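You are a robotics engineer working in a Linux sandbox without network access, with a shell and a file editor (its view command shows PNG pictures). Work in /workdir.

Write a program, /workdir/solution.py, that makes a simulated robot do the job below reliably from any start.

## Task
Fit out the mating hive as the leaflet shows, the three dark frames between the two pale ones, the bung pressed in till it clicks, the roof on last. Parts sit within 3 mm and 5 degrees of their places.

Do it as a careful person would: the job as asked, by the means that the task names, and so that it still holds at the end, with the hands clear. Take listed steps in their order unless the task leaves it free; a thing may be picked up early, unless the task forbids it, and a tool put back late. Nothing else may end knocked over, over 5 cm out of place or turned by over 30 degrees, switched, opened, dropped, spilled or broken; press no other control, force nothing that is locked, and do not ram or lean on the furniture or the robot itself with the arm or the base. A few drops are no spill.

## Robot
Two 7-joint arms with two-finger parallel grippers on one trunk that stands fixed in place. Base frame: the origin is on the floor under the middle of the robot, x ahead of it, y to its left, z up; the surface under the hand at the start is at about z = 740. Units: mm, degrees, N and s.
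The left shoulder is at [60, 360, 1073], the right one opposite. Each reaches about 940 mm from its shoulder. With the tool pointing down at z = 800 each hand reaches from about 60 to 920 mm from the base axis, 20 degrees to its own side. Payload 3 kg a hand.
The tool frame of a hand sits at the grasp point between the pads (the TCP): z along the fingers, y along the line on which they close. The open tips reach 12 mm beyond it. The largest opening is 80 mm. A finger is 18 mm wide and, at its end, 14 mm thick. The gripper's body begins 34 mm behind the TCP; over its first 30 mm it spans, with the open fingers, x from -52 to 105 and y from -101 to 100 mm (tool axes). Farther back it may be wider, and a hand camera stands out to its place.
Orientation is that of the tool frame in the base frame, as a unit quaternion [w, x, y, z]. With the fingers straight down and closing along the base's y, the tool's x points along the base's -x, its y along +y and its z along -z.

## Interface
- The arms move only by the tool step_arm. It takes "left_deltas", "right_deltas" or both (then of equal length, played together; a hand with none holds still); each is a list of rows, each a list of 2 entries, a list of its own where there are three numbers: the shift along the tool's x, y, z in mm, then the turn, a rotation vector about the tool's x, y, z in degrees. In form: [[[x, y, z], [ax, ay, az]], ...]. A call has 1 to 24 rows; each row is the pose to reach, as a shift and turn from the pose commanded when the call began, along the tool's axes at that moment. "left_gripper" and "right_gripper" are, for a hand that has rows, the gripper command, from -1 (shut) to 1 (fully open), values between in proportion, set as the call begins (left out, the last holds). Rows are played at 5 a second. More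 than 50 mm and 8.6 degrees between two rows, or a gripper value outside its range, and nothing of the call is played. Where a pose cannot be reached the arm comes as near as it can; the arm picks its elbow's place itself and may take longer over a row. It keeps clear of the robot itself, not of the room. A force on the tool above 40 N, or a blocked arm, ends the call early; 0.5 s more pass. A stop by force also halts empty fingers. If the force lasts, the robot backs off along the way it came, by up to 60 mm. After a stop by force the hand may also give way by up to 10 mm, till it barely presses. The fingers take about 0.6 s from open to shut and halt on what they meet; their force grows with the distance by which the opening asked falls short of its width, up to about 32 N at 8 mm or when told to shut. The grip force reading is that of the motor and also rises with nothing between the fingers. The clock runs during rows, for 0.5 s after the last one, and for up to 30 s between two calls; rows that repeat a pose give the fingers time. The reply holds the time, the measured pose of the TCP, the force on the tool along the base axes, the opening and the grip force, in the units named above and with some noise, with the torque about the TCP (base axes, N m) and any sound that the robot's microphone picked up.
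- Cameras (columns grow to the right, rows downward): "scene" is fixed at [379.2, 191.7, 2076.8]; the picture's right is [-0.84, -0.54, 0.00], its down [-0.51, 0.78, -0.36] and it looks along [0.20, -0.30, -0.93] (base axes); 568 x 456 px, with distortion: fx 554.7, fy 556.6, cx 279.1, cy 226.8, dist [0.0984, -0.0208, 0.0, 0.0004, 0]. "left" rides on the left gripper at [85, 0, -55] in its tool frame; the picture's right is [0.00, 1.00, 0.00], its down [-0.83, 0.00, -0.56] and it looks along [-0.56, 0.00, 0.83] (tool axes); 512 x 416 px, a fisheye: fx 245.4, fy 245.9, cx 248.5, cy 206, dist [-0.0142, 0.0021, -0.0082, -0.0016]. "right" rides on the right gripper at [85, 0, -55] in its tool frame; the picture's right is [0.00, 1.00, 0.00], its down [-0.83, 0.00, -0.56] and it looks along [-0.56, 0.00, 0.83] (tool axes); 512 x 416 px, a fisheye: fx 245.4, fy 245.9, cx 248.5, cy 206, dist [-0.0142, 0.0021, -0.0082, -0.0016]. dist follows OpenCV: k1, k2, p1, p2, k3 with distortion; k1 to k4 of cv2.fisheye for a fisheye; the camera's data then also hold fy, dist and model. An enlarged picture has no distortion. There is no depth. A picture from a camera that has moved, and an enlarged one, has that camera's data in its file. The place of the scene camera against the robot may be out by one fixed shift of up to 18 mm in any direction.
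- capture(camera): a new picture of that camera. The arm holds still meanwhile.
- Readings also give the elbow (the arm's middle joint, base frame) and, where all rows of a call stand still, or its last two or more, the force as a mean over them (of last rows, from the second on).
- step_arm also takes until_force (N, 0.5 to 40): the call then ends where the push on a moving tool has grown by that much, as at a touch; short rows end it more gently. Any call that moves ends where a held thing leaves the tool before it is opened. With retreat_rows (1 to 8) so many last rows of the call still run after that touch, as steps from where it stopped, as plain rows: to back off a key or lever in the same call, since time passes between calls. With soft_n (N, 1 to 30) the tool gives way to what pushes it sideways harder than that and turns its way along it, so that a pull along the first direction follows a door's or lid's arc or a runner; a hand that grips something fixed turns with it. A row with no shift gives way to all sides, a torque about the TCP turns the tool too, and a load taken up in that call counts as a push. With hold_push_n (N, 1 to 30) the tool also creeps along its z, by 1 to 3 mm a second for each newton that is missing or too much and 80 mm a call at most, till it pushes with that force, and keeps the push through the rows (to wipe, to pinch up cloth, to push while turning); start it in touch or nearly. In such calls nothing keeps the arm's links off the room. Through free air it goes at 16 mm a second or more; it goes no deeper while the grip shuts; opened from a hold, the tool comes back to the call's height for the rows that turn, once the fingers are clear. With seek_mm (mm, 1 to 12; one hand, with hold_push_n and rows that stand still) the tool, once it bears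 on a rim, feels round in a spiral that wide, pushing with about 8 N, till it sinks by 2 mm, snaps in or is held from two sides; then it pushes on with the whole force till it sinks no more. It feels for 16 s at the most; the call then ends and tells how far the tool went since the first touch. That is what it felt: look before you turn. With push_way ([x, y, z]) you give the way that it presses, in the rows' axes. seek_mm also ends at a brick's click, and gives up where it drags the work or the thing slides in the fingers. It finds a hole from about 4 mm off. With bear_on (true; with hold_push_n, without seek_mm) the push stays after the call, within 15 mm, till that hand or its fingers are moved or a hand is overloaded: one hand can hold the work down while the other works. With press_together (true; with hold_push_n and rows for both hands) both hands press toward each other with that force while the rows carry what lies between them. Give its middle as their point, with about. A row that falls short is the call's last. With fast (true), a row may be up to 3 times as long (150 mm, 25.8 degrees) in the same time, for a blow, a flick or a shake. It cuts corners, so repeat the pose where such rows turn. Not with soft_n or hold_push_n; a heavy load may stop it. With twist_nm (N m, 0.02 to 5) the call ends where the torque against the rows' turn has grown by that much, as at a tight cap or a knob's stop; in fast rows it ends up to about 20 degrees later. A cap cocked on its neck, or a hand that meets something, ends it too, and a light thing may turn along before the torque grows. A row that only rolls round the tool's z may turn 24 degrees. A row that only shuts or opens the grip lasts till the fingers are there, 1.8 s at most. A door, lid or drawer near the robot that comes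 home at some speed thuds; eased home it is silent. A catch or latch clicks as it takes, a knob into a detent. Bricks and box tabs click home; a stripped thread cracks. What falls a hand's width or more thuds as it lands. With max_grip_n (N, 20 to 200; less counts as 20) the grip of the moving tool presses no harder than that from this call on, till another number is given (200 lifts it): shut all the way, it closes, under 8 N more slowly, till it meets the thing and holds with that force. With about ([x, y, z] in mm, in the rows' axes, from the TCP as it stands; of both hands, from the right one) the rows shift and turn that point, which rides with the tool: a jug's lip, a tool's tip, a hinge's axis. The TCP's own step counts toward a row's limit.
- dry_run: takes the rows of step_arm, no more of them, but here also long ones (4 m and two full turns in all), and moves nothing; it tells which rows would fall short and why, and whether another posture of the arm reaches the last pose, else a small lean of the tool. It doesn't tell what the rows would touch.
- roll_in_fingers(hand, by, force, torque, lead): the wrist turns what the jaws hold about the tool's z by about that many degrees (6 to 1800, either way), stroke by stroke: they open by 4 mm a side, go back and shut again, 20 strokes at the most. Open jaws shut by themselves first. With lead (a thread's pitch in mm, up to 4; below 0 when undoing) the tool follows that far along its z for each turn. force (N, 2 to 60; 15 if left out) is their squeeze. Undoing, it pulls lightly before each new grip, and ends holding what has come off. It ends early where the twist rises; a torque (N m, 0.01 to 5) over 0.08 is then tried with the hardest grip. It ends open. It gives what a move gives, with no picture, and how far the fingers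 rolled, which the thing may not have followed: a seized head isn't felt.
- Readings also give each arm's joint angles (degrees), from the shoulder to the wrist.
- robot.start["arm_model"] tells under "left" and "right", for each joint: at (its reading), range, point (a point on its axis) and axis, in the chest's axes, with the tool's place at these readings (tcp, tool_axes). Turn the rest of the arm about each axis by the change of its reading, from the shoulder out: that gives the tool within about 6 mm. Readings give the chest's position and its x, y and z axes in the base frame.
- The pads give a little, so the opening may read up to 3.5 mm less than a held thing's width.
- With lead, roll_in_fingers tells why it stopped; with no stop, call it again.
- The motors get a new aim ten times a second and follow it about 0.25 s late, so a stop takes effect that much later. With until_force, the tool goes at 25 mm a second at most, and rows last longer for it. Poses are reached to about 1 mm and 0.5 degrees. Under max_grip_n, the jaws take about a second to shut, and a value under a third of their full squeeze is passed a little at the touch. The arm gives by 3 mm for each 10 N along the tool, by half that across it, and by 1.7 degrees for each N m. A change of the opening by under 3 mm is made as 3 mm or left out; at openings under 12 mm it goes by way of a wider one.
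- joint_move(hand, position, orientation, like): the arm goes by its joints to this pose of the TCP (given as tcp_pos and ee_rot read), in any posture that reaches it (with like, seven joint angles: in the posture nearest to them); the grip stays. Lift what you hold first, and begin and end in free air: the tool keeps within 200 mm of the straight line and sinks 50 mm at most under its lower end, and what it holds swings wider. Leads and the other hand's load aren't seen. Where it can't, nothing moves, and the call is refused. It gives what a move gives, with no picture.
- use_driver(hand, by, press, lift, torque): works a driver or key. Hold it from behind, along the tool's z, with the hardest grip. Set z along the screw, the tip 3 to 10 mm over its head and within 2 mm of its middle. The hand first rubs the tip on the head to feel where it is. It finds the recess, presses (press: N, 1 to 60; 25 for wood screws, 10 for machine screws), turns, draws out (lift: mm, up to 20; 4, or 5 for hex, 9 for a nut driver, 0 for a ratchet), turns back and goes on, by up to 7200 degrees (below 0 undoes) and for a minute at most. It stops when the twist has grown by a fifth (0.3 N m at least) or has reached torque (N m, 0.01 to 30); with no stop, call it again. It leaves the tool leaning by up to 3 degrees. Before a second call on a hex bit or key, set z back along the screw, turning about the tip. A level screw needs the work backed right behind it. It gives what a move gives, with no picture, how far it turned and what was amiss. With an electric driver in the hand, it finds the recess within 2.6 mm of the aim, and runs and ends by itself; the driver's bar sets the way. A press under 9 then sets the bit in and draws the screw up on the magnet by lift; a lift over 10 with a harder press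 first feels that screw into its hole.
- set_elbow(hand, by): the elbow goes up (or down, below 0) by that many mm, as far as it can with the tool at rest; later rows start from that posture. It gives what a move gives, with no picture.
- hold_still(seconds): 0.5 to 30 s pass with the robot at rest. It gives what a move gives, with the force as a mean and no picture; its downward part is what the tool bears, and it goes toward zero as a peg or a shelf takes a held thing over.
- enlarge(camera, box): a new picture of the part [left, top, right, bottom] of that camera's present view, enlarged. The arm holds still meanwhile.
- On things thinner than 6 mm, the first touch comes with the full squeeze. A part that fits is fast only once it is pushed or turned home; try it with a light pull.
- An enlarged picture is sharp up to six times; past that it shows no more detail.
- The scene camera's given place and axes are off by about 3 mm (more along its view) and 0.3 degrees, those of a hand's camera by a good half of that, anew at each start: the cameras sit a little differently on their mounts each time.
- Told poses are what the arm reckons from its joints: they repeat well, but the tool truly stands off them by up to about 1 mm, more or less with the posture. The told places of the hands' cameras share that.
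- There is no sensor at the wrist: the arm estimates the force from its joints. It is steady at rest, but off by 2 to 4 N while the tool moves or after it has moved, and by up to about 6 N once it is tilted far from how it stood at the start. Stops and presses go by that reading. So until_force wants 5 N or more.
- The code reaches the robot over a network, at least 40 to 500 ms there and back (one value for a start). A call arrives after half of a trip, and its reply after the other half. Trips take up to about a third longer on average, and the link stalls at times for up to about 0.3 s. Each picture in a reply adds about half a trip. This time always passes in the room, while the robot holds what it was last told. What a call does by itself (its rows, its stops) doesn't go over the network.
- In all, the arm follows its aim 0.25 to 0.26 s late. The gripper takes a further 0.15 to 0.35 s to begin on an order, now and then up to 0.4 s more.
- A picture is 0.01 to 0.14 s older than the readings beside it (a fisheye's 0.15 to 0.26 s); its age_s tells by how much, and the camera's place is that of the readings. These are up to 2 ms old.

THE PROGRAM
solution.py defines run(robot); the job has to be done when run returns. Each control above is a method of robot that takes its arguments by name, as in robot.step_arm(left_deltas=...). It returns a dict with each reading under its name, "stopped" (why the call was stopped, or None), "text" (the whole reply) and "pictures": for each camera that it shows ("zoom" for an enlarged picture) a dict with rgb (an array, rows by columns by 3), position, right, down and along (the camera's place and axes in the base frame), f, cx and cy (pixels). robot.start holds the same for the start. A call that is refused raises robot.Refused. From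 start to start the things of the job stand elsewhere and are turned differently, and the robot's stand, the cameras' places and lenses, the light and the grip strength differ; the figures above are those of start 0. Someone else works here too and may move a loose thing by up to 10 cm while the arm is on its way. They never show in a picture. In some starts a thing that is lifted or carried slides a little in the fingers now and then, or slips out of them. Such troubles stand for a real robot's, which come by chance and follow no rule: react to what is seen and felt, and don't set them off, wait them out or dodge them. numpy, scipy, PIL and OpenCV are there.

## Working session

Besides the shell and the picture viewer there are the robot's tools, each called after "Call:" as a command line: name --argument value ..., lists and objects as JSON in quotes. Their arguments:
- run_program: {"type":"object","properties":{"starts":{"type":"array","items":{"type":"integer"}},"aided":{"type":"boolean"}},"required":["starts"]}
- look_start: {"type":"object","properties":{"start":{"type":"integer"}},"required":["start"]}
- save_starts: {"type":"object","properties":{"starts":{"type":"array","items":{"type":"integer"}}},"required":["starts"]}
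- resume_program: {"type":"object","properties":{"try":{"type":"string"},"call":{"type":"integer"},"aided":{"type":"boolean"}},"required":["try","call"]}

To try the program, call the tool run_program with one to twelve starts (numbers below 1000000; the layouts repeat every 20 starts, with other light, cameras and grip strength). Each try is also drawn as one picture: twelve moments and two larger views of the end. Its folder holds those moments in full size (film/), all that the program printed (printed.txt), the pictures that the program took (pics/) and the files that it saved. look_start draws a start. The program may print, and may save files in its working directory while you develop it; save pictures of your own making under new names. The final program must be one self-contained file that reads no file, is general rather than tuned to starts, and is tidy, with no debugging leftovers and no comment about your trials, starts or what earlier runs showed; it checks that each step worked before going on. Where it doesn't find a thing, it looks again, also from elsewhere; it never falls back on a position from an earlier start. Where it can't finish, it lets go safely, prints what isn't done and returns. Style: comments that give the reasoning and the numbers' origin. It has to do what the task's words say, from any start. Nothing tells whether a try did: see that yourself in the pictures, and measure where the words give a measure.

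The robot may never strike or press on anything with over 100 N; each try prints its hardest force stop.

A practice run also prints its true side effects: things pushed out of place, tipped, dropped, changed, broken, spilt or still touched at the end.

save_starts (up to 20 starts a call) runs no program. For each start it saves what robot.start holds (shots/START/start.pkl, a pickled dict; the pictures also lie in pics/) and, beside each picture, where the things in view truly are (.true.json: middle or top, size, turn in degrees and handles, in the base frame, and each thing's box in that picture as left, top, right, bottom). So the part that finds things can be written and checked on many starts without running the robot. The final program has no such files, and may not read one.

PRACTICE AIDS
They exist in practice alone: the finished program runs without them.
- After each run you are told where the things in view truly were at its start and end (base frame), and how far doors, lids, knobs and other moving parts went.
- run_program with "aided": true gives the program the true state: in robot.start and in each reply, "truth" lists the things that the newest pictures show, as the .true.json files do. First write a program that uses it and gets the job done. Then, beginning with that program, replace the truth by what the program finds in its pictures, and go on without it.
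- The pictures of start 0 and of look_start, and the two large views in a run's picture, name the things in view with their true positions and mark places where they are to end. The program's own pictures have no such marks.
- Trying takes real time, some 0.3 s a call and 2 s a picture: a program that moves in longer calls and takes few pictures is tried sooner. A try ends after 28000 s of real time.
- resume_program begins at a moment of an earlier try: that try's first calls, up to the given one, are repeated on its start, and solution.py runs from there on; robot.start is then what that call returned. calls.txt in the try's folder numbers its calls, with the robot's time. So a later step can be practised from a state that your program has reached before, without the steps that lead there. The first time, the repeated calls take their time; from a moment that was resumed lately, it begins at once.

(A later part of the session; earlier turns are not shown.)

View /workdir/pics/m.png

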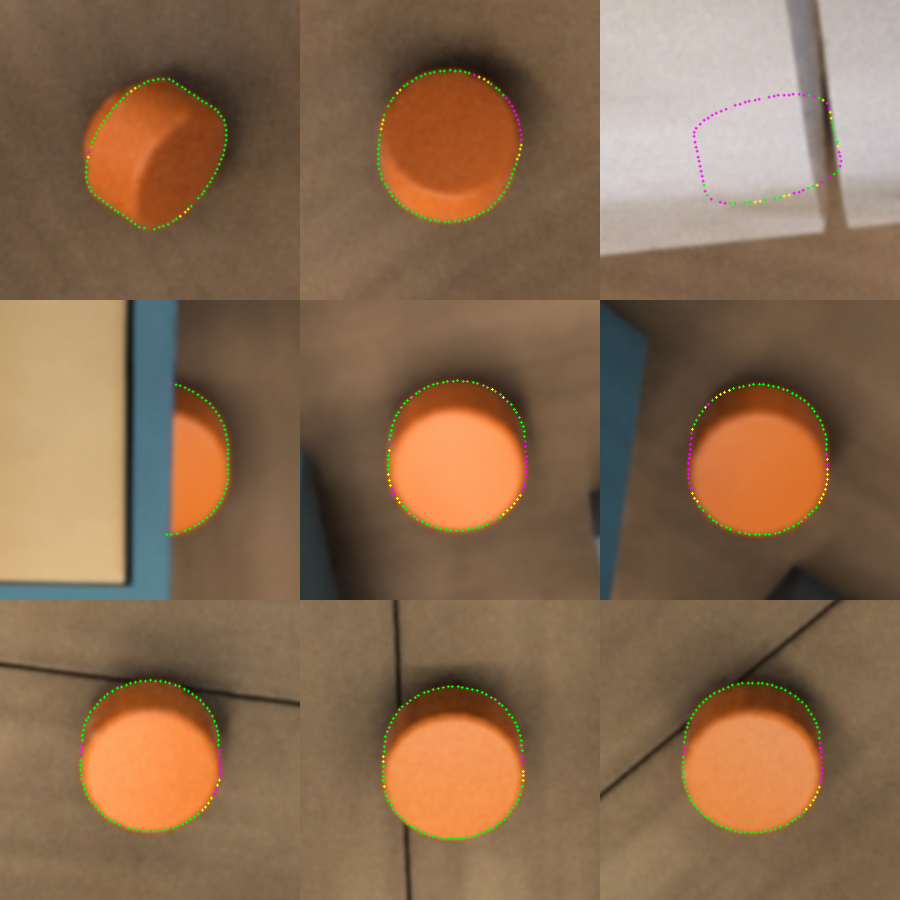

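```bash
cd /workdir; ls; ls dev src; wc -l src/*; cat src/a_geometry.py src/b_shapes.py
```

```text
dev
main.py
pics
runs
shots
solution.py
src
src_v1
src_v2
src_v3
start0
dev:
base.py
build.sh
c1.pkl
c1.py
c2.pkl
c2.py
col.py
debug.py
drop.sh
dt.py
dv.py
e1.py
e2.py
e3.py
ed.py
f1.py
f2.py
fb.py
fc.py
fd.py
g1.py
g2.py
geo.py
h1.py
l1.py
lb.py
mont.py
ov.py
p1.py
p2.py
p3.py
p4.py
pb.py
pf.py
pf2.py
pf3.py
pf4.py
pf5.py
pf6.py
r1.py
r2.py
r3.py
r4.py
r5.py
r6.py
r7.py
rf.py
rf2.py
rf3.py
rp.py
rp2.py
s1.py
s2.py
s3.py
s4.py
sl.sh
t1.py
t2.py
t3.py
tab.py
util.py
vis.py
x1.py
x2.py
x3.py
x4.py
z1.py

src:
a_geometry.py
b_shapes.py
c_vision.py
d_hand.py
e_scene.py
f_plan.py
g_job.py
  156 src/a_geometry.py
  209 src/b_shapes.py
  263 src/c_vision.py
  180 src/d_hand.py
  260 src/e_scene.py
  157 src/f_plan.py
  331 src/g_job.py
 1556 total
import collections
import contextlib
import copy
import functools
import itertools

import cv2
import numpy as np
from scipy.ndimage import gaussian_filter
from scipy.spatial.transform import Rotation

TABLE = 740.0  # height of the bench, as the robot's description gives it


class Trouble(Exception):
    """A step did not go as planned; the caller tidies up and tries again."""


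# ---------------------------------------------------------------- geometry
# A pose is a 4 x 4 matrix. A box is the matrix that maps the cube [-1, 1]^3 onto it.

def motion(six):
    """Pose(s) from a shift (mm) and a rotation vector (degrees)."""
    six = np.asarray(six, float)
    out = np.zeros(six.shape[:-1] + (4, 4))
    out[..., :3, :3] = Rotation.from_rotvec(six[..., 3:], degrees=True).as_matrix()
    out[..., :3, 3], out[..., 3, 3] = six[..., :3], 1
    return out


def six_of(pose):
    return np.r_[pose[:3, 3], Rotation.from_matrix(pose[:3, :3]).as_rotvec(degrees=True)]


def at(x=0.0, y=0.0, z=0.0, yaw=0.0):
    return motion([x, y, z, 0, 0, yaw])


def roll(angle):
    return motion([0, 0, 0, angle, 0, 0])


def pitch(angle):
    return motion([0, 0, 0, 0, angle, 0])


def tilt(pose):
    """Degrees by which a pose's z axis is off the upright."""
    return np.degrees(np.arccos(np.clip(pose[2, 2], -1, 1)))


def heading(pose):
    return np.degrees(np.arctan2(-pose[0, 1], pose[1, 1]))


def inv(pose):
    return np.linalg.inv(pose)


def apply(pose, points):
    return points @ np.swapaxes(pose[..., :3, :3], -1, -2) + pose[..., None, :3, 3]


def around(pivot, six):
    """The motion(s) `six`, made about the pivot's origin and axes."""
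    return pivot @ motion(six) @ inv(pivot)


def apart(a, b):
    """Distance (mm) and angle (degrees) between two poses."""
    six = six_of(inv(a) @ b)
    return np.linalg.norm(six[:3]), np.linalg.norm(six[3:])


def box(xs, ys, zs):
    """A box from its spans along the axes; a single number h stands for -h to h."""
    spans = np.array([s if np.ndim(s) else (-s, s) for s in (xs, ys, zs)], float)
    return at(*spans.mean(1)) @ np.diag(np.r_[np.ptp(spans, axis=1) / 2, 1])


def grown(boxes, by):
    out = np.array(boxes).reshape(-1, 4, 4)
    out[:, :3, :3] *= 1 + by / np.linalg.norm(out[:, :3, :3], axis=1, keepdims=True)
    return out


def gap(some, others, far=10.0):
    """Least clearance between two sets of boxes (separating axes), up to `far`; below 0 they overlap."""
    between = some[:, None, :3, 3] - others[None, :, :3, 3]
    extent = np.abs(some[:, None, :3, :3]).sum(3) + np.abs(others[None, :, :3, :3]).sum(3)
    i, j = np.nonzero((np.abs(between) - extent).max(2) < far)
    a, b = some[i, :3, :3].swapaxes(1, 2), others[j, :3, :3].swapaxes(1, 2)
    axes = np.concatenate([a, b, np.cross(a[:, :, None], b[:, None]).reshape(-1, 9, 3)], 1)
    lengths = np.linalg.norm(axes, axis=2)
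    axes = (axes / np.maximum(lengths, 1e-6)[..., None]).swapaxes(1, 2)
    room = np.abs(between[i, j, None] @ axes).sum(1) - np.abs(a @ axes).sum(1) - np.abs(b @ axes).sum(1)
    return np.where(lengths > 1e-6, room, -np.inf).max(1).min(initial=far)


def first_hit(starts, ways, boxes):
    """How many times its way each ray goes till it is in one of the boxes; inf if it never is."""
    to_cube = inv(boxes)
    start, way = apply(to_cube, starts), ways @ to_cube[:, :3, :3].swapaxes(1, 2)
    way[np.abs(way) < 1e-9] = 1e-9
    a, b = (-1 - start) / way, (1 - start) / way
    enter, leave = np.maximum(np.minimum(a, b).max(2), 0), np.maximum(a, b).min(2)
    return np.where(leave > enter, enter, np.inf).min(0, initial=np.inf)


CORNERS = np.array(list(itertools.product((-1.0, 1.0), repeat=3)))


def loop(points):
    return [(points[i - 1], points[i]) for i in range(len(points))]


def rectangle(hx, hy, z):
    return loop([(-hx, -hy, z), (hx, -hy, z), (hx, hy, z), (-hx, hy, z)])


def circle(radius, z):
    return loop([(radius * np.cos(a), radius * np.sin(a), z) for a in np.arange(48) * np.pi / 24])


def box_edges(*boxes):
    pairs = [(i, j) for i in range(8) for j in range(i) if np.abs(CORNERS[i] - CORNERS[j]).sum() == 2]
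    return [(c[i], c[j]) for c in apply(np.array(boxes), CORNERS) for i, j in pairs]


def lattice(spans, counts):
    axes = [np.linspace(-s, s, n) if n > 1 else [0.0] for s, n in zip(spans, counts)]
    return np.stack(np.meshgrid(*axes, indexing='ij'), -1).reshape(-1, len(axes))


def patches(boxes, size):
    """The boxes' faces cut into patches: their middles, and their normals times their areas."""
    points, areas = [], []
    for one, axis, side in itertools.product(boxes, np.eye(3), (-1, 1)):
        sides = 2 * np.linalg.norm(one[:3, :3], axis=0)
        counts = np.where(axis, 1, np.ceil(sides / size)).astype(int)
        points.append(apply(one, lattice(1 - 1 / counts, counts) + side * axis))
        areas += [2 * side * one[:3, :3] @ axis * sides.prod() / (sides @ axis) ** 2 / counts.prod()] * counts.prod()
    return np.concatenate(points), np.array(areas)


def along(edges, spacing):
    """Evenly spread points on the edges, the step from each to the next, and its edge's number."""
    points, steps, numbers = [], [], []
    for k, (a, b) in enumerate(np.array(edges, float)):
        n = max(1, round(np.linalg.norm(b - a) / spacing))
        points.append(a + (np.arange(n)[:, None] + 0.5) / n * (b - a))
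        steps.append(np.tile((b - a) / n, (n, 1)))
        numbers += [k] * n
    return np.concatenate(points), np.concatenate(steps), np.array(numbers)


# ---------------------------------------------------------------- the kit
# Sizes were measured in enlarged pictures from several sides. Each origin is the middle of
# the thing's underside, with z up as it stands in the finished hive.

class Shape:
    """edges: what a picture shows of it. boxes: its bulk. tint: log(R/G), log(B/G) and log
    brightness against the picture's median, then their spreads. face: lines on a surface of
    that tint; border: lines just beside that surface. turns: yaws under which it is the same.
    holds: where to take it as it stands; spares: where else, once it has fallen. rests: rolls
    at which it can be put down on the bench. mouth: its height over its seat when it meets the
    narrow place that it has to enter. plain: whether it is of one colour all over."""

    lies = (0, 90, 180)

    def __init__(self, name, edges, boxes, tint=None, face=(), border=(), turns=(0, 180), holds=(), spares=(),
                 rests=(0,), mouth=0.0, plain=True, screens=None, hull=None):
        self.name, self.boxes, self.tint, self.plain = name, np.array(boxes), tint, plain
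        self.turns, self.holds, self.spares, self.rests, self.mouth = turns, holds, spares, rests, mouth
        self.screens = grown(screens or boxes, 0.3)
        self.sampled = along(edges, 0.5)
        self.corners = apply(self.boxes, CORNERS).reshape(-1, 3)
        self.radius = np.linalg.norm(self.corners[:, :2], axis=1).max()
        self.height = self.corners[:, 2].max()
        self.skin = patches(hull or boxes, self.radius / 5)
        self.middle = at(z=(self.skin[0][:, 2].min() + self.height) / 2)
        if tint:
            self.face, self.border = (along(lines, self.radius / 16)[0] for lines in (face, border))

    def contour(self, eye):
        return self.sampled

    def lying(self, angle):
        """Its pose on the bench at that roll, with its middle over the origin."""
        pose = roll(angle) @ inv(self.middle)
        return at(z=TABLE - apply(pose, self.corners)[:, 2].min()) @ pose

    def comes_to(self, angle):
        """The roll at which it comes to rest when it is let go at that one."""
        return min(self.lies, key=lambda rest: abs(rest - angle))

    def loaded(self, boxes):
        """The same shape, partly hidden by what has been put into it."""
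        other = copy.copy(self)
        other.boxes = np.concatenate([self.boxes, *boxes])
        return other


class Knob(Shape):
    """The bung's head is a drum with rounded edges, so its outline depends on the view."""
    drum, fillet, half, stem = 15.9, 1.1, 7.5, 11.3
    lies = (0, 48, 90, 180)  # on its stem, on the rims of stem and head, on its side, on its top

    def contour(self, eye):
        ways, middle = np.array(circle(1, 0))[:, 0, :2], self.middle[2, 3]
        slope = np.arctan2(self.drum - ways @ eye[:2], abs(eye[2] - middle))  # of the surface's normal
        radius = self.drum + self.fillet * (np.cos(slope) - 1)
        z = middle + np.sign(eye[2] - middle) * ((self.half - self.fillet) * np.sign(slope) + self.fillet * np.sin(slope))
        stem = circle(self.stem, 0) if eye[2] < 0 else []
        points, steps, numbers = along(loop(np.c_[ways * radius[:, None], z]) + stem, 0.25)
        return points, steps, numbers // 4


class Hold:
    """A rib to pinch. pose: the middle of its top, with x along the rib and z out of it. Then its
    thickness, the openings with which to come over it and to leave it, and how deep the fingertips
    go. slides, leans and rolls are the choices of Grip; swing is the depth of the roll's axis."""

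    def __init__(self, pose, width, opening, release, depth, slides=(0,), leans=range(-45, 46, 5), rolls=(0,),
                 swing=0.0, cost=0.0):
        self.pose, self.width, self.opening, self.release = pose, width, opening, release
        self.depth, self.swing, self.cost = depth, swing, cost
        self.choices = list(itertools.product((0, 180), leans, slides, np.arange(depth, min(depth - 1, 7), -3), rolls))


def both(*numbers):
    return [0] + [sign * n for n in numbers for sign in (-1, 1)]


def leaning_hold(pose, width):
    """A plate that leans is taken with the tool more upright than itself; the jaws then right it."""
    return Hold(pose, width, width + 10, width + 6, 16, both(25, 50), both(15, 30, 45), both(10, 20, 30, 40), 50, cost=10)


ANY_LEAN = both(15, 30, 37, 45, 52, 60)
FLOOR, LEDGE, RIM, ROOF_SEAT = 20.0, 143.0, 150.0, 138.0  # heights in the hive body
NOTCHES, SLOT = [-99.0 + 34.0 * k for k in range(5)], 60.5  # along its x; +x is the feeder's end
FRAME_TOP = at(z=110, yaw=90)
# Beside an end notch there are only 11 and 13 mm for a 14 mm finger. There a frame is held by
# its top 6 mm and let go with its lugs in the notch and the fingertips just over the ledge.
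FINGERTIP_HOLD, FINGERTIP_GAP = Hold(FRAME_TOP, 16, 21, 21, 6, cost=25), 8.0


def hive_shape():
    cx, cy = 118.15, 56.15  # half sizes of the cavity
    landing = box((-89.5, 9.5), (-98, -74), (5, 15))  # the walls stand on 5 mm feet
    edges = rectangle(136, 74, RIM) + rectangle(127.2, 68.2, RIM) + rectangle(cx, cy, FLOOR)
    edges += rectangle(136, 74, 5) + [(a, b) for a, b in box_edges(landing) if a[2] == b[2] == 15]
    boxes = [box(136, 74, (0, FLOOR)), landing]
    cuts = [(x - 8.85, x + 8.85, 67.15) for x in NOTCHES] + [(SLOT - 3.25, SLOT + 3.25, 61.15)]
    teeth = np.reshape([-cx] + [x for cut in cuts for x in cut[:2]] + [cx], (-1, 2))
    for s in (-1, 1):
        edges += [((s * cx, -cy, LEDGE), (s * cx, cy, LEDGE))]
        edges += [((x, s * 74, 5), (x, s * 74, RIM)) for x in (-136, 136)]
        edges += [((a, s * cy, LEDGE), (b, s * cy, LEDGE)) for a, b in teeth]
        edges += [((x, s * cy, LEDGE), (x, s * cut[2], LEDGE)) for cut in cuts for x in cut[:2]]
        edges += [((x, s * cy, LEDGE), (x, s * cy, FLOOR)) for x in cuts[-1][:2]]
        boxes += [box(136, (s * 68.2, s * 74), (0, RIM)), box((s * cx, s * 136), 74, (0, LEDGE)),
                  box((s * 127.2, s * 136), 74, (0, RIM))]
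    # What lies in the notches shows, so the notched walls hide nothing above 138.
    walls, low_walls = ([box(136, (s * cy, s * 74), (0, top)) for s in (-1, 1)] for top in (LEDGE, 138))
    return Shape('hive body', edges, boxes + walls, (-0.33, 0.07, 0.35, 0.15, 0.08, 0.25), rectangle(131.5, 71, RIM),
                 rectangle(143, 81, RIM) + rectangle(108, 46, RIM), turns=(0,), plain=False, screens=boxes + low_walls)


def frame_shape(name, tint):
    boxes = [box(7.85, 65.7, (100.2, 109.8)), box(7.85, 52, (0, 100))]
    face = [((x, -63, 110), (x, 63, 110)) for x in (-4, 4)]
    border = rectangle(14, 72, 110) + [((-6, y, 110), (6, y, 110)) for y in (-70, -73, 70, 73)]
    # The body's long edges lie in the holder or in shade, so they are left out.
    edges = box_edges(boxes[0]) + [(a, b) for a, b in box_edges(boxes[1]) if a[1] == b[1]]
    holds = [Hold(FRAME_TOP, 16, 26, 20, 16, both(20)), Hold(FRAME_TOP, 16, 20, 20, 13, cost=8)]
    spares = [FINGERTIP_HOLD, leaning_hold(FRAME_TOP, 16), leaning_hold(roll(180) @ at(yaw=90), 16)]
    spares += [Hold(at(0, s * 65.7, 105) @ roll(-90 * s), 9.6, 22, 20, 12, both(8), ANY_LEAN, cost=20) for s in (-1, 1)]
    # On end it stands on a lug and on a corner of its body.
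    return Shape(name, edges, boxes, tint, face, border, holds=holds, spares=spares, rests=(0, 82.2), mouth=12)


def excluder_shape():
    boxes, top = [box(2.5, 60, (0, 121))], at(z=121, yaw=90)
    return Shape('queen excluder', box_edges(*boxes), boxes, (0.7, -0.17, 0.05, 0.15, 0.08, 0.25),
                 [((0, -58, 121), (0, 58, 121))], rectangle(8, 66, 121),
                 holds=[Hold(top, 5, 18, 13, 17, both(20))], spares=[leaning_hold(top, 5)], rests=(), mouth=LEDGE - FLOOR)


def feeder_shape():
    x, y, top = 23.7, 52.7, 117.6  # 48 x 106 x 118, less the rounding of its edges
    edges = box_edges(box(x, y, (0.3, top))) + rectangle(21.5, 50.6, top)
    edges += [((-21.5, side, top), (21.5, side, top)) for side in (-2.8, 2.8)]
    boxes = [box(x, y, (0.3, top - 30)), box(x, 2.5, (0.3, top))]
    for s in (-1, 1):
        boxes += [box((s * 21.5, s * x), y, (0.3, top)), box(x, (s * 50.6, s * y), (0.3, top))]
    face = rectangle(22.7, 51.7, top) + [((-20, 0, top), (20, 0, top))]
    holds = [Hold(at(z=top), 5, 24, 16, 17), Hold(at(z=top, yaw=90), 48, 66, 62, 22, both(20), cost=10)]
    spares = [Hold(at(z=top), 5, 24, 16, 17, both(7, 14), ANY_LEAN, both(10, 20), 10, cost=15)]
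    spares += [Hold(at(z=top / 2) @ roll(angle) @ at(z=half, yaw=90), 48, 68, 62, 25, both(35), ANY_LEAN, both(15), 20, cost=10)
               for angle, half in ((0, top / 2), (90, y), (180, top / 2), (270, y))]
    return Shape('feeder', edges, boxes, (-0.35, -0.5, 0.25, 0.18, 0.15, 0.35), face, rectangle(30, 59, top),
                 holds=holds, spares=spares, rests=(0, 90), mouth=LEDGE - FLOOR, hull=[box(x, y, (0, top))])


def board_shape():
    boxes = [box(126, 67, (0, 7))] + [box((x - 5.6, x + 5.6), 44.8, (7, 22.8)) for x in (-50, 50)]
    return Shape('crown board', box_edges(*boxes) + circle(12.4, 7), boxes,
                 (0.18, -0.36, 0.45, 0.06, 0.07, 0.22), rectangle(120, 61, 7), rectangle(134, 75, 7),
                 holds=[Hold(at(x, 0, 23, 90), 11.5, 30, 22, 13) for x in (-50, 50)], mouth=RIM - LEDGE)


def bung_shape():
    boxes = [at(yaw=a) @ box(11, 11, (6, 21)) for a in (0, 30, 60)] + [box(7.8, 7.8, (0, 6))]
    holds, under = ([Hold(side @ at(yaw=a), 31, 48, 40, 12, leans=leans) for a in range(0, 180, 30)]
                    for side, leans in ((at(z=21), range(-45, 46, 5)), (at(z=6) @ roll(180), ANY_LEAN)))
    # Let go at 20 degrees it rocks upright, and at 105 onto its side.
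    return Knob('bung', circle(16, 21), boxes, (0.5, -0.55, 0.4, 0.12, 0.2, 0.3), circle(10, 21), circle(24, 21),
                turns=range(0, 360, 30), holds=holds, spares=under, rests=(0, 20, 90, 105, 180), mouth=6,
                hull=[box(14, 14, (6, 21))])


def roof_shape():
    boxes = [box(145.6, 83.7, (0.2, 34)), box(146.2, 84.4, (34, 40.1)), box(39.3, 8.6, (41.7, 65))]
    edges = [(a, b) for a, b in box_edges(boxes[0]) if min(a[2], b[2]) < 1] + box_edges(*boxes[1:])
    return Shape('roof', edges, boxes, (0.0, 0.0, 0.5, 0.08, 0.08, 0.25), rectangle(140, 78, 40),
                 rectangle(154, 92, 40), mouth=RIM - ROOF_SEAT, plain=False,
                 holds=[Hold(at(z=66), 18, 38, 28, 20, both(15), rolls=both(5, 10), swing=8)])


def leaflet_shape():
    """A card that leans back by 30 degrees; it is only an obstacle."""
    card = at(0, -96, 0) @ motion([0, 0, 0, -30, 0, 0]) @ at(z=152) @ motion([0, 0, 0, 90, 0, 0])
    lines = [apply(card, np.array(rectangle(210 + m, 152 + m, 0))) for m in (0, -8, 10)]
    return Shape('leaflet', lines[0], [card @ box(210, 152, (-2, 0))], (0.07, -0.08, 0.55, 0.07, 0.07, 0.3),
                 lines[1], lines[2], turns=(0,), plain=False)


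def finger_shape():
    """The outlines of the two dark pads at the full opening, in the tool's frame."""
    edges = []
    for s in (-1, 1):
        edges += [((9, s * 49.5, 8.4), (9, s * 49.5, -4.6)), ((8, s * 48, -5.6), (-7, s * 48, -5.6))]
    return Shape('fingers', edges, [box(20, 100, (-100, -40))], plain=False)


HIVE, EXCLUDER, FEEDER, BOARD = hive_shape(), excluder_shape(), feeder_shape(), board_shape()
PALE = frame_shape('pale frame', (0.18, -0.36, 0.6, 0.07, 0.09, 0.25))
DARK = frame_shape('dark frame', (0.36, -0.34, -0.03, 0.07, 0.09, 0.3))
BUNG, ROOF, LEAFLET, FINGERS = bung_shape(), roof_shape(), leaflet_shape(), finger_shape()
RACK = Shape('frame holder', rectangle(129, 70, 24), [box(129, 70, (0, 24))])
RACKED, RACK_FLOOR = (EXCLUDER, PALE, DARK), 10.0  # what comes in the holder, and how high it stands there


def hand_boxes(opening):
    """The hand's bulk in the tool's frame: camera (2), rear block, wrist, body (2), fingers (6)."""
    boxes = [box((28, 115), 15, (-83, -56)), box((78, 115), 15, (-83, -50)), box((-52, -28), 25, (-83, -46)),
             box(48, 48, (-200, -100)), box(31, 101, (-100, -42)), box(21, 101, (-100, -34))]
    for s in (-1, 1):
        for z0, z1, thick in ((-6, 12, 14.3), (-14, -6, 20), (-34, -14, 27)):
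            boxes.append(box(9, (s * opening / 2, s * (opening / 2 + thick)), (z0, z1)))
    return np.array(boxes)
```

```bash
cd /workdir; cat src/c_vision.py src/d_hand.py
```

```text
# ---------------------------------------------------------------- seeing

GAMMA = 2.2  # of ordinary sRGB pictures
BENCH_HUE = (0.19, -0.25)  # log(R/G) and log(B/G) of the bench under the light for which the tints are given


def pick_up(image, uv):
    """Interpolated values of an image at a 2-d array of places; zero outside it."""
    return cv2.remap(image, np.asarray(uv, np.float32), None, cv2.INTER_LINEAR)


class View:
    """An enlarged (pinhole) picture, in which shapes are found by tint and fitted by their edges."""

    def __init__(self, picture, camera, cast, hands):
        self.eye, self.axes, self.hands = camera[:3, 3], camera[:3, :3].T, hands
        self.f, self.centre = picture['f'], np.array([picture['cx'], picture['cy']])
        self.light = cv2.GaussianBlur(picture['rgb'].astype(np.float32) ** GAMMA, (0, 0), 0.7)
        self.image = self.light ** (1 / GAMMA)
        self.size = np.array(self.image.shape[1::-1])
        # Edge direction as a doubled angle, so that clutter of all directions cancels. It
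        # grows only slowly with the contrast: faint edges count too, but strong ones win.
        gx, gy = (cv2.Sobel(self.image, -1, a, 1 - a, scale=1 / 8) for a in (1, 0))
        xx, yy, xy = (gx * gx).sum(2), (gy * gy).sum(2), (gx * gy).sum(2)
        self.grain = np.dstack([xx - yy, 2 * xy]) / (xx + yy + 40)[..., None] ** 0.8
        log = np.log(self.image + 5)
        green = log[..., 1]
        self.colour = np.dstack([log[..., 0] - green - cast[0], log[..., 2] - green - cast[1], green - np.median(green)])

    def balance(self):
        """Takes out the camera's colour cast, which shows on the bare strip of bench next to the robot."""
        uv = self.project(lattice((125, 650, 0), (26, 131, 1)) + (375, -50, TABLE))
        cast = np.median(pick_up(self.colour, uv[None, self.inside(uv, 1)])[0, :, :2], axis=0) - BENCH_HUE
        self.colour[..., :2] -= cast
        return cast

    def project(self, points):
        local = (points - self.eye) @ self.axes.T
        return self.f * local[..., :2] / np.maximum(local[..., 2:], 1.0) + self.centre

    def inside(self, uv, margin):
        return ((uv > margin) & (uv < self.size - 1 - margin)).all(-1)

    def outline(self, shape, pose, blockers, count):
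        """Up to `count` visible points of the shape's edges, evenly spread in the picture:
        their places on the shape, their normals in the picture, their spacing and the visible
        length of the edge that each is on (pixels)."""
        local, steps, edge = shape.contour(apply(inv(pose), self.eye[None])[0])
        points = apply(pose, local)
        uv = self.project(points)
        step = self.project(apply(pose, local + steps)) - uv
        length = np.linalg.norm(step, axis=1) * self.inside(uv, 5)
        spacing = max(2.5, length.sum() / count)
        i = np.flatnonzero(np.diff(np.cumsum(length) // spacing, prepend=0))
        if len(i):
            screens = np.concatenate([pose @ grown(shape.boxes, -0.02), blockers])
            i = i[first_hit(points[i], self.eye - points[i], screens) > 1]
        lengths = spacing * np.bincount(edge[i])[edge[i]]
        return local[i], step[i, ::-1] * [1, -1] / length[i, None], spacing, lengths

    def search(self, shape, pose, pivot, spans, blockers):
        """The pose on a grid of motions (+-spans about the pivot) that best lies on edges."""
        points, normals, _, lengths = self.outline(shape, pose, blockers, 400)
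        if len(points) < 12:
            return pose
        # A thin part's short ends must have about as much say as its long sides.
        direction = np.c_[normals[:, 0] ** 2 - normals[:, 1] ** 2, 2 * normals.prod(1)] / (lengths + 20)[:, None]
        here = apply(pose, points)
        moved = self.project(apply(around(pivot, np.eye(6)), here)) - self.project(here)
        # How many pixels the edges move across themselves over each span decides its steps.
        pixels = np.asarray(spans) * np.percentile(np.abs((moved * normals).sum(2)), 97, axis=1)
        stride = 1.5
        while np.prod(2 * np.ceil(pixels / stride) + 1) > 4000:
            stride *= 1.15
        counts = 2 * np.ceil(pixels / stride).astype(int) + 1
        poses = around(pivot, lattice(spans, counts)) @ pose
        grain = cv2.GaussianBlur(self.grain * self.beside(shape)[..., None], (0, 0), stride / 2.5)
        best = poses[np.einsum('pnk,nk->p', pick_up(grain, self.project(apply(poses, points))), direction).argmax()]
        if stride > 2.5:
            return self.search(shape, best, pivot, 3 * np.asarray(spans) / counts, blockers)
        return best

    def edges_near(self, shape, uv, normals, reach):
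        """For each point, the offset (in normals) of a near, strong edge; nan if there is none."""
        s = np.arange(-reach - 1, reach + 1.1, 0.5)
        line = uv[:, None] + normals[:, None] * s[:, None]
        tangent = normals[:, None, ::-1] * [1, -1]
        # The lens blurs light, not grey levels; in those a bright thing would look too large.
        profile = sum(pick_up(self.light, line + k * tangent) for k in (-1.5, 0, 1.5)) / 3
        profile /= GAMMA * (profile.mean(1, keepdims=True) + 100) ** (1 - 1 / GAMMA)
        slope = np.linalg.norm(profile[:, 2:] - profile[:, :-2], axis=2)
        a, b, c = slope[:, :-2], slope[:, 1:-1], slope[:, 2:]
        offset = s[2:-2] + 0.25 * (a - c) / np.minimum(a - 2 * b + c, -1e-6)
        merit = (((b >= a) & (b > c) & (b > 4)) * np.sqrt(b) * np.exp(-(s[2:-2] / reach) ** 2)
                 * pick_up(self.beside(shape), line[:, 2:-2]))
        rows, best = np.arange(len(uv)), merit.argmax(1)
        return np.where(merit[rows, best] > 0, offset[rows, best], np.nan)

    def misfit(self, shape, pose, pivot, blockers, reach):
        """For each point of the outline: the offset of the edge found near it, how motions about
        the pivot change that, the point's normal, its spacing and how far it is to be trusted."""
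        points, normals, spacing, lengths = self.outline(shape, pose, blockers, 900)
        here = apply(pose, points)
        uv = self.project(here)
        # The unit of doubt: a pixel of blur, and 0.35 mm for the shape's rounded edges.
        unit = np.minimum(np.hypot(1, 0.35 * self.f / np.linalg.norm(here - self.eye, axis=1)), 2)[:, None]
        offset = self.edges_near(shape, uv, normals * unit, reach) if len(uv) else lengths
        moved = self.project(apply(around(pivot, 0.01 * np.eye(6)), here)) - uv
        trust = spacing / (2 + 0.04 * lengths)  # however long an edge is, it may be 0.2 units off
        return offset, 100 * (moved * normals / unit).sum(2).T, normals, np.full(len(uv), spacing), trust

    @functools.lru_cache(maxsize=8)
    def tinted(self, shape, slack=(1, 1, 1)):
        """How much each pixel has of the shape's tint, from 0 to 1."""
        misfit = (((self.colour - shape.tint[:3]) / shape.tint[3:] / slack) ** 2).sum(2)
        return np.exp(-0.5 * misfit).astype(np.float32)

    def beside(self, shape):
        """Where a shape's edges can be: one of a single colour has that hue on one side of each."""
        if not shape.plain:
            return np.ones(self.image.shape[:2], np.float32)
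        return cv2.dilate(np.clip(2 * self.tinted(shape, (2.5, 2.5, np.inf)) - 0.3, 0, 1), np.ones((5, 5)))

    def tint_score(self, shape, poses):
        """The tint on the shape's face less that beside it, for each of a stack of poses."""
        face, border = (pick_up(self.tinted(shape), self.project(apply(poses, p))).mean(1)
                        for p in (shape.face, shape.border))
        return face - 0.6 * border

    def candidates(self, shape, floor, count):
        """Where the shape's tint suggests that it stands upright, at the given height."""
        cell = 3.0
        xs, ys = np.arange(150, 1150, cell), np.arange(-900, 700, cell)  # the bench
        level = np.full((len(ys), len(xs)), floor + shape.face[:, 2].mean())
        flat = pick_up(self.tinted(shape), self.project(np.dstack([*np.meshgrid(xs, ys), level])))
        best, best_yaw = np.full(flat.shape, -1.0, np.float32), np.zeros(flat.shape)
        n = int(np.linalg.norm(shape.border[:, :2], axis=1).max() / cell) + 2
        for yaw in np.arange(0, 360 / max(len(shape.turns), 2), max(3, 240 / shape.radius)):
            kernel = np.zeros((2 * n + 1, 2 * n + 1), np.float32)
            for points, weight in ((shape.face, 1.0), (shape.border, -0.6)):
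                i = np.rint(apply(at(yaw=yaw), points)[:, :2] / cell).astype(int) + n
                np.add.at(kernel, (i[:, 1], i[:, 0]), weight / len(points))
            score = cv2.filter2D(flat, -1, kernel, borderType=cv2.BORDER_CONSTANT)
            best_yaw[score > best] = yaw
            best = np.maximum(best, score)
        peaks = np.argwhere((best == cv2.dilate(best, np.ones((9, 9)))) & (best > max(0.08, 0.4 * best.max())))
        peaks = sorted(map(tuple, peaks), key=lambda p: -best[p])[:count]
        return [at(xs[column], ys[row], floor, best_yaw[row, column]) for row, column in peaks]

    def find(self, shape, floor, blockers, count):
        """Sightings of the shape anywhere on the bench, as (merit, pose)."""
        sightings = []
        span = 2 + shape.radius / 25  # how far off the tint alone may put it
        for pose in self.candidates(shape, floor, count):
            for turn in (0,) if 180 in shape.turns else (0, 180):
                guess = pose @ at(yaw=turn)
                pivot = at(*apply(guess, shape.corners).mean(0))
                spans = (span, span, 0, 0, 0, 0 if isinstance(shape, Knob) else 3)
                fitted, support, evidence = refine([(self, blockers)], shape, self.search(shape, guess, pivot, spans, blockers),
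                                                   guess, pivot, (8, 8, 1, 0.3, 0.3, 8))
                tint = self.tint_score(shape, fitted[None])[0]
                if support > 0.35 and tint > 0.12 and evidence > 0:
                    sightings.append((tint * support * np.sqrt(evidence), fitted))
        return sightings


def refine(sights, shape, pose, expected, pivot, sigmas):
    """Robust least squares on the edges in one or more (view, blockers), drawn to the expected
    pose by `sigmas` (about the pivot). Returns the pose, the share of edges found for the
    direction that has the fewest, and the length of edge found less that missed (pixels)."""
    weights = np.asarray(sigmas, float) ** -2
    for reach in (4, 3, 2, 2, 2):
        misfits = [view.misfit(shape, pose, pivot, blockers, reach) for view, blockers in sights]
        offset, slopes, normals, spacing, trust = map(np.concatenate, zip(*misfits))
        if len(offset) < 12:
            return pose, 0.0, 0.0
        seen, error = ~np.isnan(offset), np.nan_to_num(offset)
        off = six_of(inv(pivot) @ pose @ inv(expected) @ pivot)
        step = np.zeros(6)
        for _ in range(3):
            w = seen * trust / (1 + ((error - slopes @ step) / (0.25 * reach)) ** 2)
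            step = np.linalg.solve(slopes.T * w @ slopes + np.diag(weights), slopes.T * w @ error - weights * off)
        pose = around(pivot, step) @ pose
    good = seen & (np.abs(error - slopes @ step) < 1.1)
    across = (normals @ [[1, 0.7, 0, -0.7], [0, 0.7, 1, 0.7]]) ** 4
    return pose, ((good @ across + 0.5) / (across.sum(0) + 2)).min(), spacing @ np.where(good, 1, -0.7)


def stain(hue, shape):
    """From 0 to 1: whether a hue differs from the bench's in the way that the shape's does.
    Shade makes a hue deeper or paler but hardly changes that way, so it holds on every face."""
    own = complex(*np.subtract(shape.tint[:2], BENCH_HUE))
    ratio = (hue[..., 0] - BENCH_HUE[0] + 1j * (hue[..., 1] - BENCH_HUE[1])) / own
    return np.clip(4 * ratio.real - 1.5, 0, 1) * np.clip(4 - 6 * np.abs(np.angle(ratio)), 0, 1)


class Silhouette:
    """Where a view shows a shape's hue that the things known to be like it don't account for."""

    def __init__(self, view, shape, blockers, alike):
        self.view, size = view, tuple(view.size)
        uv = np.dstack(np.meshgrid(*(np.arange(1.5, n, 4) for n in size)))
        rays = np.dstack([(uv - view.centre) / view.f, np.ones(uv.shape[:2])]) @ view.axes
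        depth, like = (first_hit(view.eye[None], rays.reshape(-1, 3), boxes).reshape(uv.shape[:2]).clip(0, 1e4)
                       for boxes in (blockers, grown(alike, 3)))
        self.depth, like = (cv2.resize(m.astype(np.float32), size, interpolation=cv2.INTER_NEAREST) for m in (depth, like))
        vote = 2 * stain(view.colour, shape) - 1
        self.vote = cv2.GaussianBlur(np.where(like < 1e4, np.minimum(vote, 0), vote).astype(np.float32), (0, 0), 1)

    def votes(self, points):
        """For a 2-d array of points: +1 where the shape shows, -1 where it can't be, 0 if hidden."""
        uv = self.view.project(points)
        depth = (points - self.view.eye) @ self.view.axes[2]
        return pick_up(self.vote, uv) * (depth < pick_up(self.depth, uv) + 6)

    def cover(self, shape, poses):
        """The sum of the votes over the outline that the shape has at each pose (pixels)."""
        points, areas = shape.skin
        ways = apply(inv(poses), self.view.eye[None]) - points
        facing = np.maximum((ways * areas).sum(2), 0) / np.linalg.norm(ways, axis=2) ** 3
        return self.view.f ** 2 * (self.votes(apply(poses, points)) * facing).sum(1)


def blob(silhouettes, shape, near, taboo):
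    """A list with the middle of the biggest lump of space that has the shape's hue in all the pictures."""
    grid = (lattice((402, 402, 100), (135, 135, 21)) + (*near[:2], TABLE + 106)).reshape(-1, 21, 3)
    votes = np.array([s.votes(grid) for s in silhouettes])
    filled = (votes.min(0) > -0.3) & (votes.sum(0) > 1.3)
    filled[filled] = first_hit(grid[filled], 0 * grid[filled], taboo) > 0
    mass = gaussian_filter(filled.reshape(135, 135, 21).astype(float), shape.radius / np.array([15, 15, 25]), mode='constant')
    return [grid.reshape(-1, 3)[mass.argmax()]] if filled.sum() > 3 else []


def turned_over(shape, pose):
    """The four poses with about the same silhouette; y and z are a part's two long sides."""
    return [pose @ around(shape.middle, (0, 0, 0, angle, 0, 0)) for angle in (0, 90, 180, 270)]


def tumble(silhouettes, shape, middle, count=5):
    """The best poses, at any tilt, to fill the silhouettes: random ones climb in ever smaller
    steps, and the worst drop out."""
    random, to_foot = np.random.default_rng(0), inv(shape.middle)

    def merit(poses):
        poses[:, 2, 3] += np.maximum(TABLE - apply(poses @ to_foot, shape.corners)[..., 2].min(1), 0)
        return sum(s.cover(shape, poses @ to_foot) for s in silhouettes)

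    poses = at(*middle) @ motion(np.c_[np.zeros((600, 3)), Rotation.random(600, random).as_rotvec(degrees=True)])
    merits = merit(poses)
    for size in np.geomspace(14, 1, 90):
        steps = random.normal(0, size, (len(poses), 6)) * (random.random((len(poses), 6)) < 0.4)
        tried = poses @ motion(steps * np.repeat([shape.radius / 70, 1], 3))
        tried_merits = merit(tried)
        poses[tried_merits > merits], merits = tried[tried_merits > merits], np.maximum(merits, tried_merits)
        keep = np.argsort(-merits)[:max(40, int(0.95 * len(poses)))]
        poses, merits = poses[keep], merits[keep]
    best = []
    for pose in poses:
        if all(np.abs(pose[:3, :3].T @ other[:3, :3]).max(0).min() < 0.985 or apart(pose, other)[0] > 8 for other in best):
            best.append(pose)
    return [pose @ to_foot for pose in best[:count]]


# ---------------------------------------------------------------- a hand

GUARD = 8.0  # N: over the 2 to 4 N by which the force reads wrong while the tool moves
UP = np.array([0.0, 0.0, 1.0])


class Hand:
    """pose: the tool as measured. aim: the tool as last commanded, which rows refer to."""

    def __init__(self, robot, side):
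        start = robot.start
        self.robot, self.side, self.sign = robot, side, 1 if side == 'left' else -1
        self.other, self.held, self.grip, self.clicks = None, None, None, 0
        self.read(start)
        self.aim = self.pose
        self.shoulder = np.array(start['chest position']) + start['arm_model'][side]['point'][1]
        self.lens = start['pictures'][side]
        camera = at(*self.lens['position'])
        camera[:3, :3] = np.transpose([self.lens[k] for k in ('right', 'down', 'along')])
        self.mount, self.cast = inv(self.pose) @ camera, np.zeros(2, np.float32)

    def call(self, control, **arguments):
        try:
            return getattr(self.robot, control)(**arguments)
        except self.robot.Refused as refusal:
            raise Trouble(f'{control} was refused: {refusal}') from refusal

    def read(self, reply):
        w, x, y, z = reply[self.side + '_ee_rot']
        self.pose = at(*reply[self.side + '_tcp_pos'])
        self.pose[:3, :3] = Rotation.from_quat([x, y, z, w]).as_matrix()
        self.width = reply[self.side + '_grip_width']
        self.clicks += 'snap' in reply['text'] or 'click' in reply['text']

    # ------------------------------------------------------------ reach

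    def bearing(self, pose):
        x, y = pose[:2, 3] - self.shoulder[:2]
        return np.degrees(np.arctan2(y, x))

    def twist(self, pose):
        """About how far the last joint stands from the middle of its range (+-164 degrees)."""
        return (heading(pose) - self.bearing(pose) + 45 * self.sign + 180) % 360 - 180

    def wrist(self, pose):
        """By the arm's model the wrist lies 207 mm behind the tool and 88 mm to the shoulder's side."""
        behind = pose[:3, 3] - 207 * pose[:3, 2]
        way = self.shoulder - behind
        way -= way @ pose[:3, 2] * pose[:3, 2]
        return behind + 88 * way / np.linalg.norm(way)

    def span(self, pose):
        return np.linalg.norm(self.wrist(pose) - self.shoulder)

    def slack(self, pose):
        """Millimetres of reach to spare; the span can be 212 to 719 mm, and a margin is kept."""
        span = self.span(pose)
        return min(705 - span, span - 260, 3 * (159 - abs(self.twist(pose))))

    def nearer(self, pose, by):
        """The pose drawn level toward the shoulder, though no nearer to it than 450 mm."""
        way = self.shoulder[:2] - pose[:2, 3]
        distance = np.linalg.norm(way)
        return at(*(way / distance * np.clip(min(by, distance - 450), 0, None))) @ pose

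    def reachable(self, pose):
        return self.nearer(pose, self.span(pose) - 708)

    def between(self, a, b, step):
        """Rows from a to b that turn the way that keeps the last joint in its range."""
        ha, hb = (self.twist(p) + self.bearing(p) - 45 * self.sign for p in (a, b))
        tilt_a, tilt_b = (inv(at(*p[:3, 3], h)) @ p for p, h in ((a, ha), (b, hb)))
        tip, shift = six_of(inv(tilt_a) @ tilt_b), b[:3, 3] - a[:3, 3]
        turn = abs(hb - ha) + np.linalg.norm(tip)
        n = int(max(np.linalg.norm(shift) / step, turn / min(8, step / 3))) + 1
        return [at(*(a[:3, 3] + t * shift), ha + t * (hb - ha)) @ tilt_a @ motion(t * tip)
                for t in np.arange(1, n + 1) / n]

    def route(self, goals, step):
        return [self.reachable(p) for a, b in zip([self.aim, *goals], goals) for p in self.between(a, b, step)]

    def rows(self, poses):
        return {self.side + '_deltas': [six_of(inv(self.aim) @ p).reshape(2, 3).tolist() for p in poses]}

    def can_go(self, *goals):
        """Asks the robot; slack() knows nothing of the joints that limit a far leaning tool."""
        legs = [self.between(a, b, 35) for a, b in zip([self.aim, *goals], goals)]
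        poses = [self.reachable(leg[i]) for leg in legs for i in np.linspace(0, len(leg) - 1, 24 // len(legs)).astype(int)]
        return 'fall short' not in self.call('dry_run', **self.rows(poses))['text']

    # ------------------------------------------------------------ moving

    def play(self, poses, opening=None, **options):
        """Runs the rows; True if something stopped them."""
        if opening is not None:
            options[self.side + '_gripper'] = opening / 40 - 1
        for i in range(0, len(poses), 20):  # 20 rows turn by less than half a circle
            reply = self.call('step_arm', **self.rows(poses[i:i + 20]), **options)
            self.read(reply)
            self.aim = self.pose if reply['stopped'] else poses[i:i + 20][-1]
            if self.held and self.width < 0.4 * self.grip.hold.width:
                raise Trouble(f'the {self.let_go().shape.name} slipped out of the fingers')
            if reply['stopped']:
                return True
        return False

    def move(self, *goals, step=35.0, opening=None, **options):
        """Goes through the goals and rests there; anything in the way is a Trouble."""
        poses = self.route(goals, step)
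        if self.play(poses + poses[-1:], opening, **options):
            raise Trouble(f'the {self.side} hand met something')
        if np.any(np.greater(apart(self.pose, self.aim), (10, 4))):
            raise Trouble(f'the {self.side} hand fell short')

    def push(self, shift, step, force=GUARD):
        """A straight move that ends at a touch; True if it did."""
        return self.play(self.between(self.aim, at(*shift) @ self.aim, step), until_force=force)

    def ease(self, point, goal, offsets):
        """Brings a frame that rides with the tool toward the goal, by way of the given offsets.
        Friction leaves the tool some tenths of a millimetre off its aim, so each step makes up for
        the mean of what the earlier ones lacked. The wrist sticks within 0.3 degrees and jumps if
        it is urged, so small angles are left as they are."""
        before = offsets[0]
        for count, offset in enumerate(offsets, 1):
            error = six_of(inv(self.pose @ point) @ at(*before) @ goal)
            error *= np.r_[1 / count, 1 / count, 1, (np.abs(error[3:]) > (0.5, 0.5, 0.2)) / count]
            self.move(at(*(offset - before)) @ self.aim @ around(point, error), step=4, until_force=GUARD)
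            before = offset

    def open(self, opening):
        self.play([self.aim], opening)

    def let_go(self):
        part, self.held = self.held, None
        part.attach(None)
        return part

    def withdraw(self):
        """Back along the fingers, slowly while they are still beside what they held."""
        self.move(self.aim @ at(z=-20), step=7)
        self.move(self.aim @ at(z=-50))

    # ------------------------------------------------------------ its camera

    def look(self, points=None, window=(-1.05, -1.0, 1.05, 0.8)):
        """A picture of as much of the points as lies in the window (tangents of the angles off
        the camera's axis); the default is all that the lens takes in beside the hand's body."""
        low, high = np.reshape(window, (2, 2))
        if points is not None:
            local = apply(inv(self.pose @ self.mount), points)
            xy = local[:, :2] / np.maximum(local[:, 2:], 1.0)
            low, high = np.clip([xy.min(0) - 0.07, xy.max(0) + 0.07], low, high)
        # The enlargement is the square round the box, so a flat box names its middle row.
        half = max(0.25, (high - low).max() / 2)
        ends = (low + high) / 2 + [[-half, 0], [half, 0]]
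        r = np.linalg.norm(ends, axis=1, keepdims=True)
        (left, a), (right, b) = [self.lens['cx'], self.lens['cy']] + self.lens['f'] * ends * np.arctan(r) / r
        area = [int(left), int((a + b) / 2) - 2, int(right), int((a + b) / 2) + 2]
        picture = self.call('enlarge', camera=self.side, box=area)['pictures']['zoom']
        fingers = grown(hand_boxes(self.width)[4:], 0.5)
        hands = np.concatenate([self.pose @ fingers, self.other.pose @ hand_boxes(self.other.width)])
        return View(picture, self.pose @ self.mount, self.cast, hands)

    def calibrate(self):
        """Two pictures of the bench, far and near, which also serve to learn the camera. It sits a
        few millimetres off its told place; the open fingers show how."""
        far = self.look(window=(-0.72, -0.4, 0.72, 0.8))
        clear = self.pose @ FINGERS.boxes
        found = far.search(FINGERS, self.pose, self.pose, (5, 5, 5, 0, 0, 0), clear)
        found, support, _ = refine([(far, clear)], FINGERS, found, self.pose, self.pose, (5, 5, 5, 0.01, 0.01, 0.01))
        if support > 0.5:
            self.mount = at(*(inv(found) @ self.pose)[:3, 3]) @ self.mount
        near = self.look(window=(-0.85, -1.0, 0.85, 0.45))
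        cast = near.balance()
        self.cast = self.cast + cast
        far.colour[..., :2] -= cast
        return far, near
```

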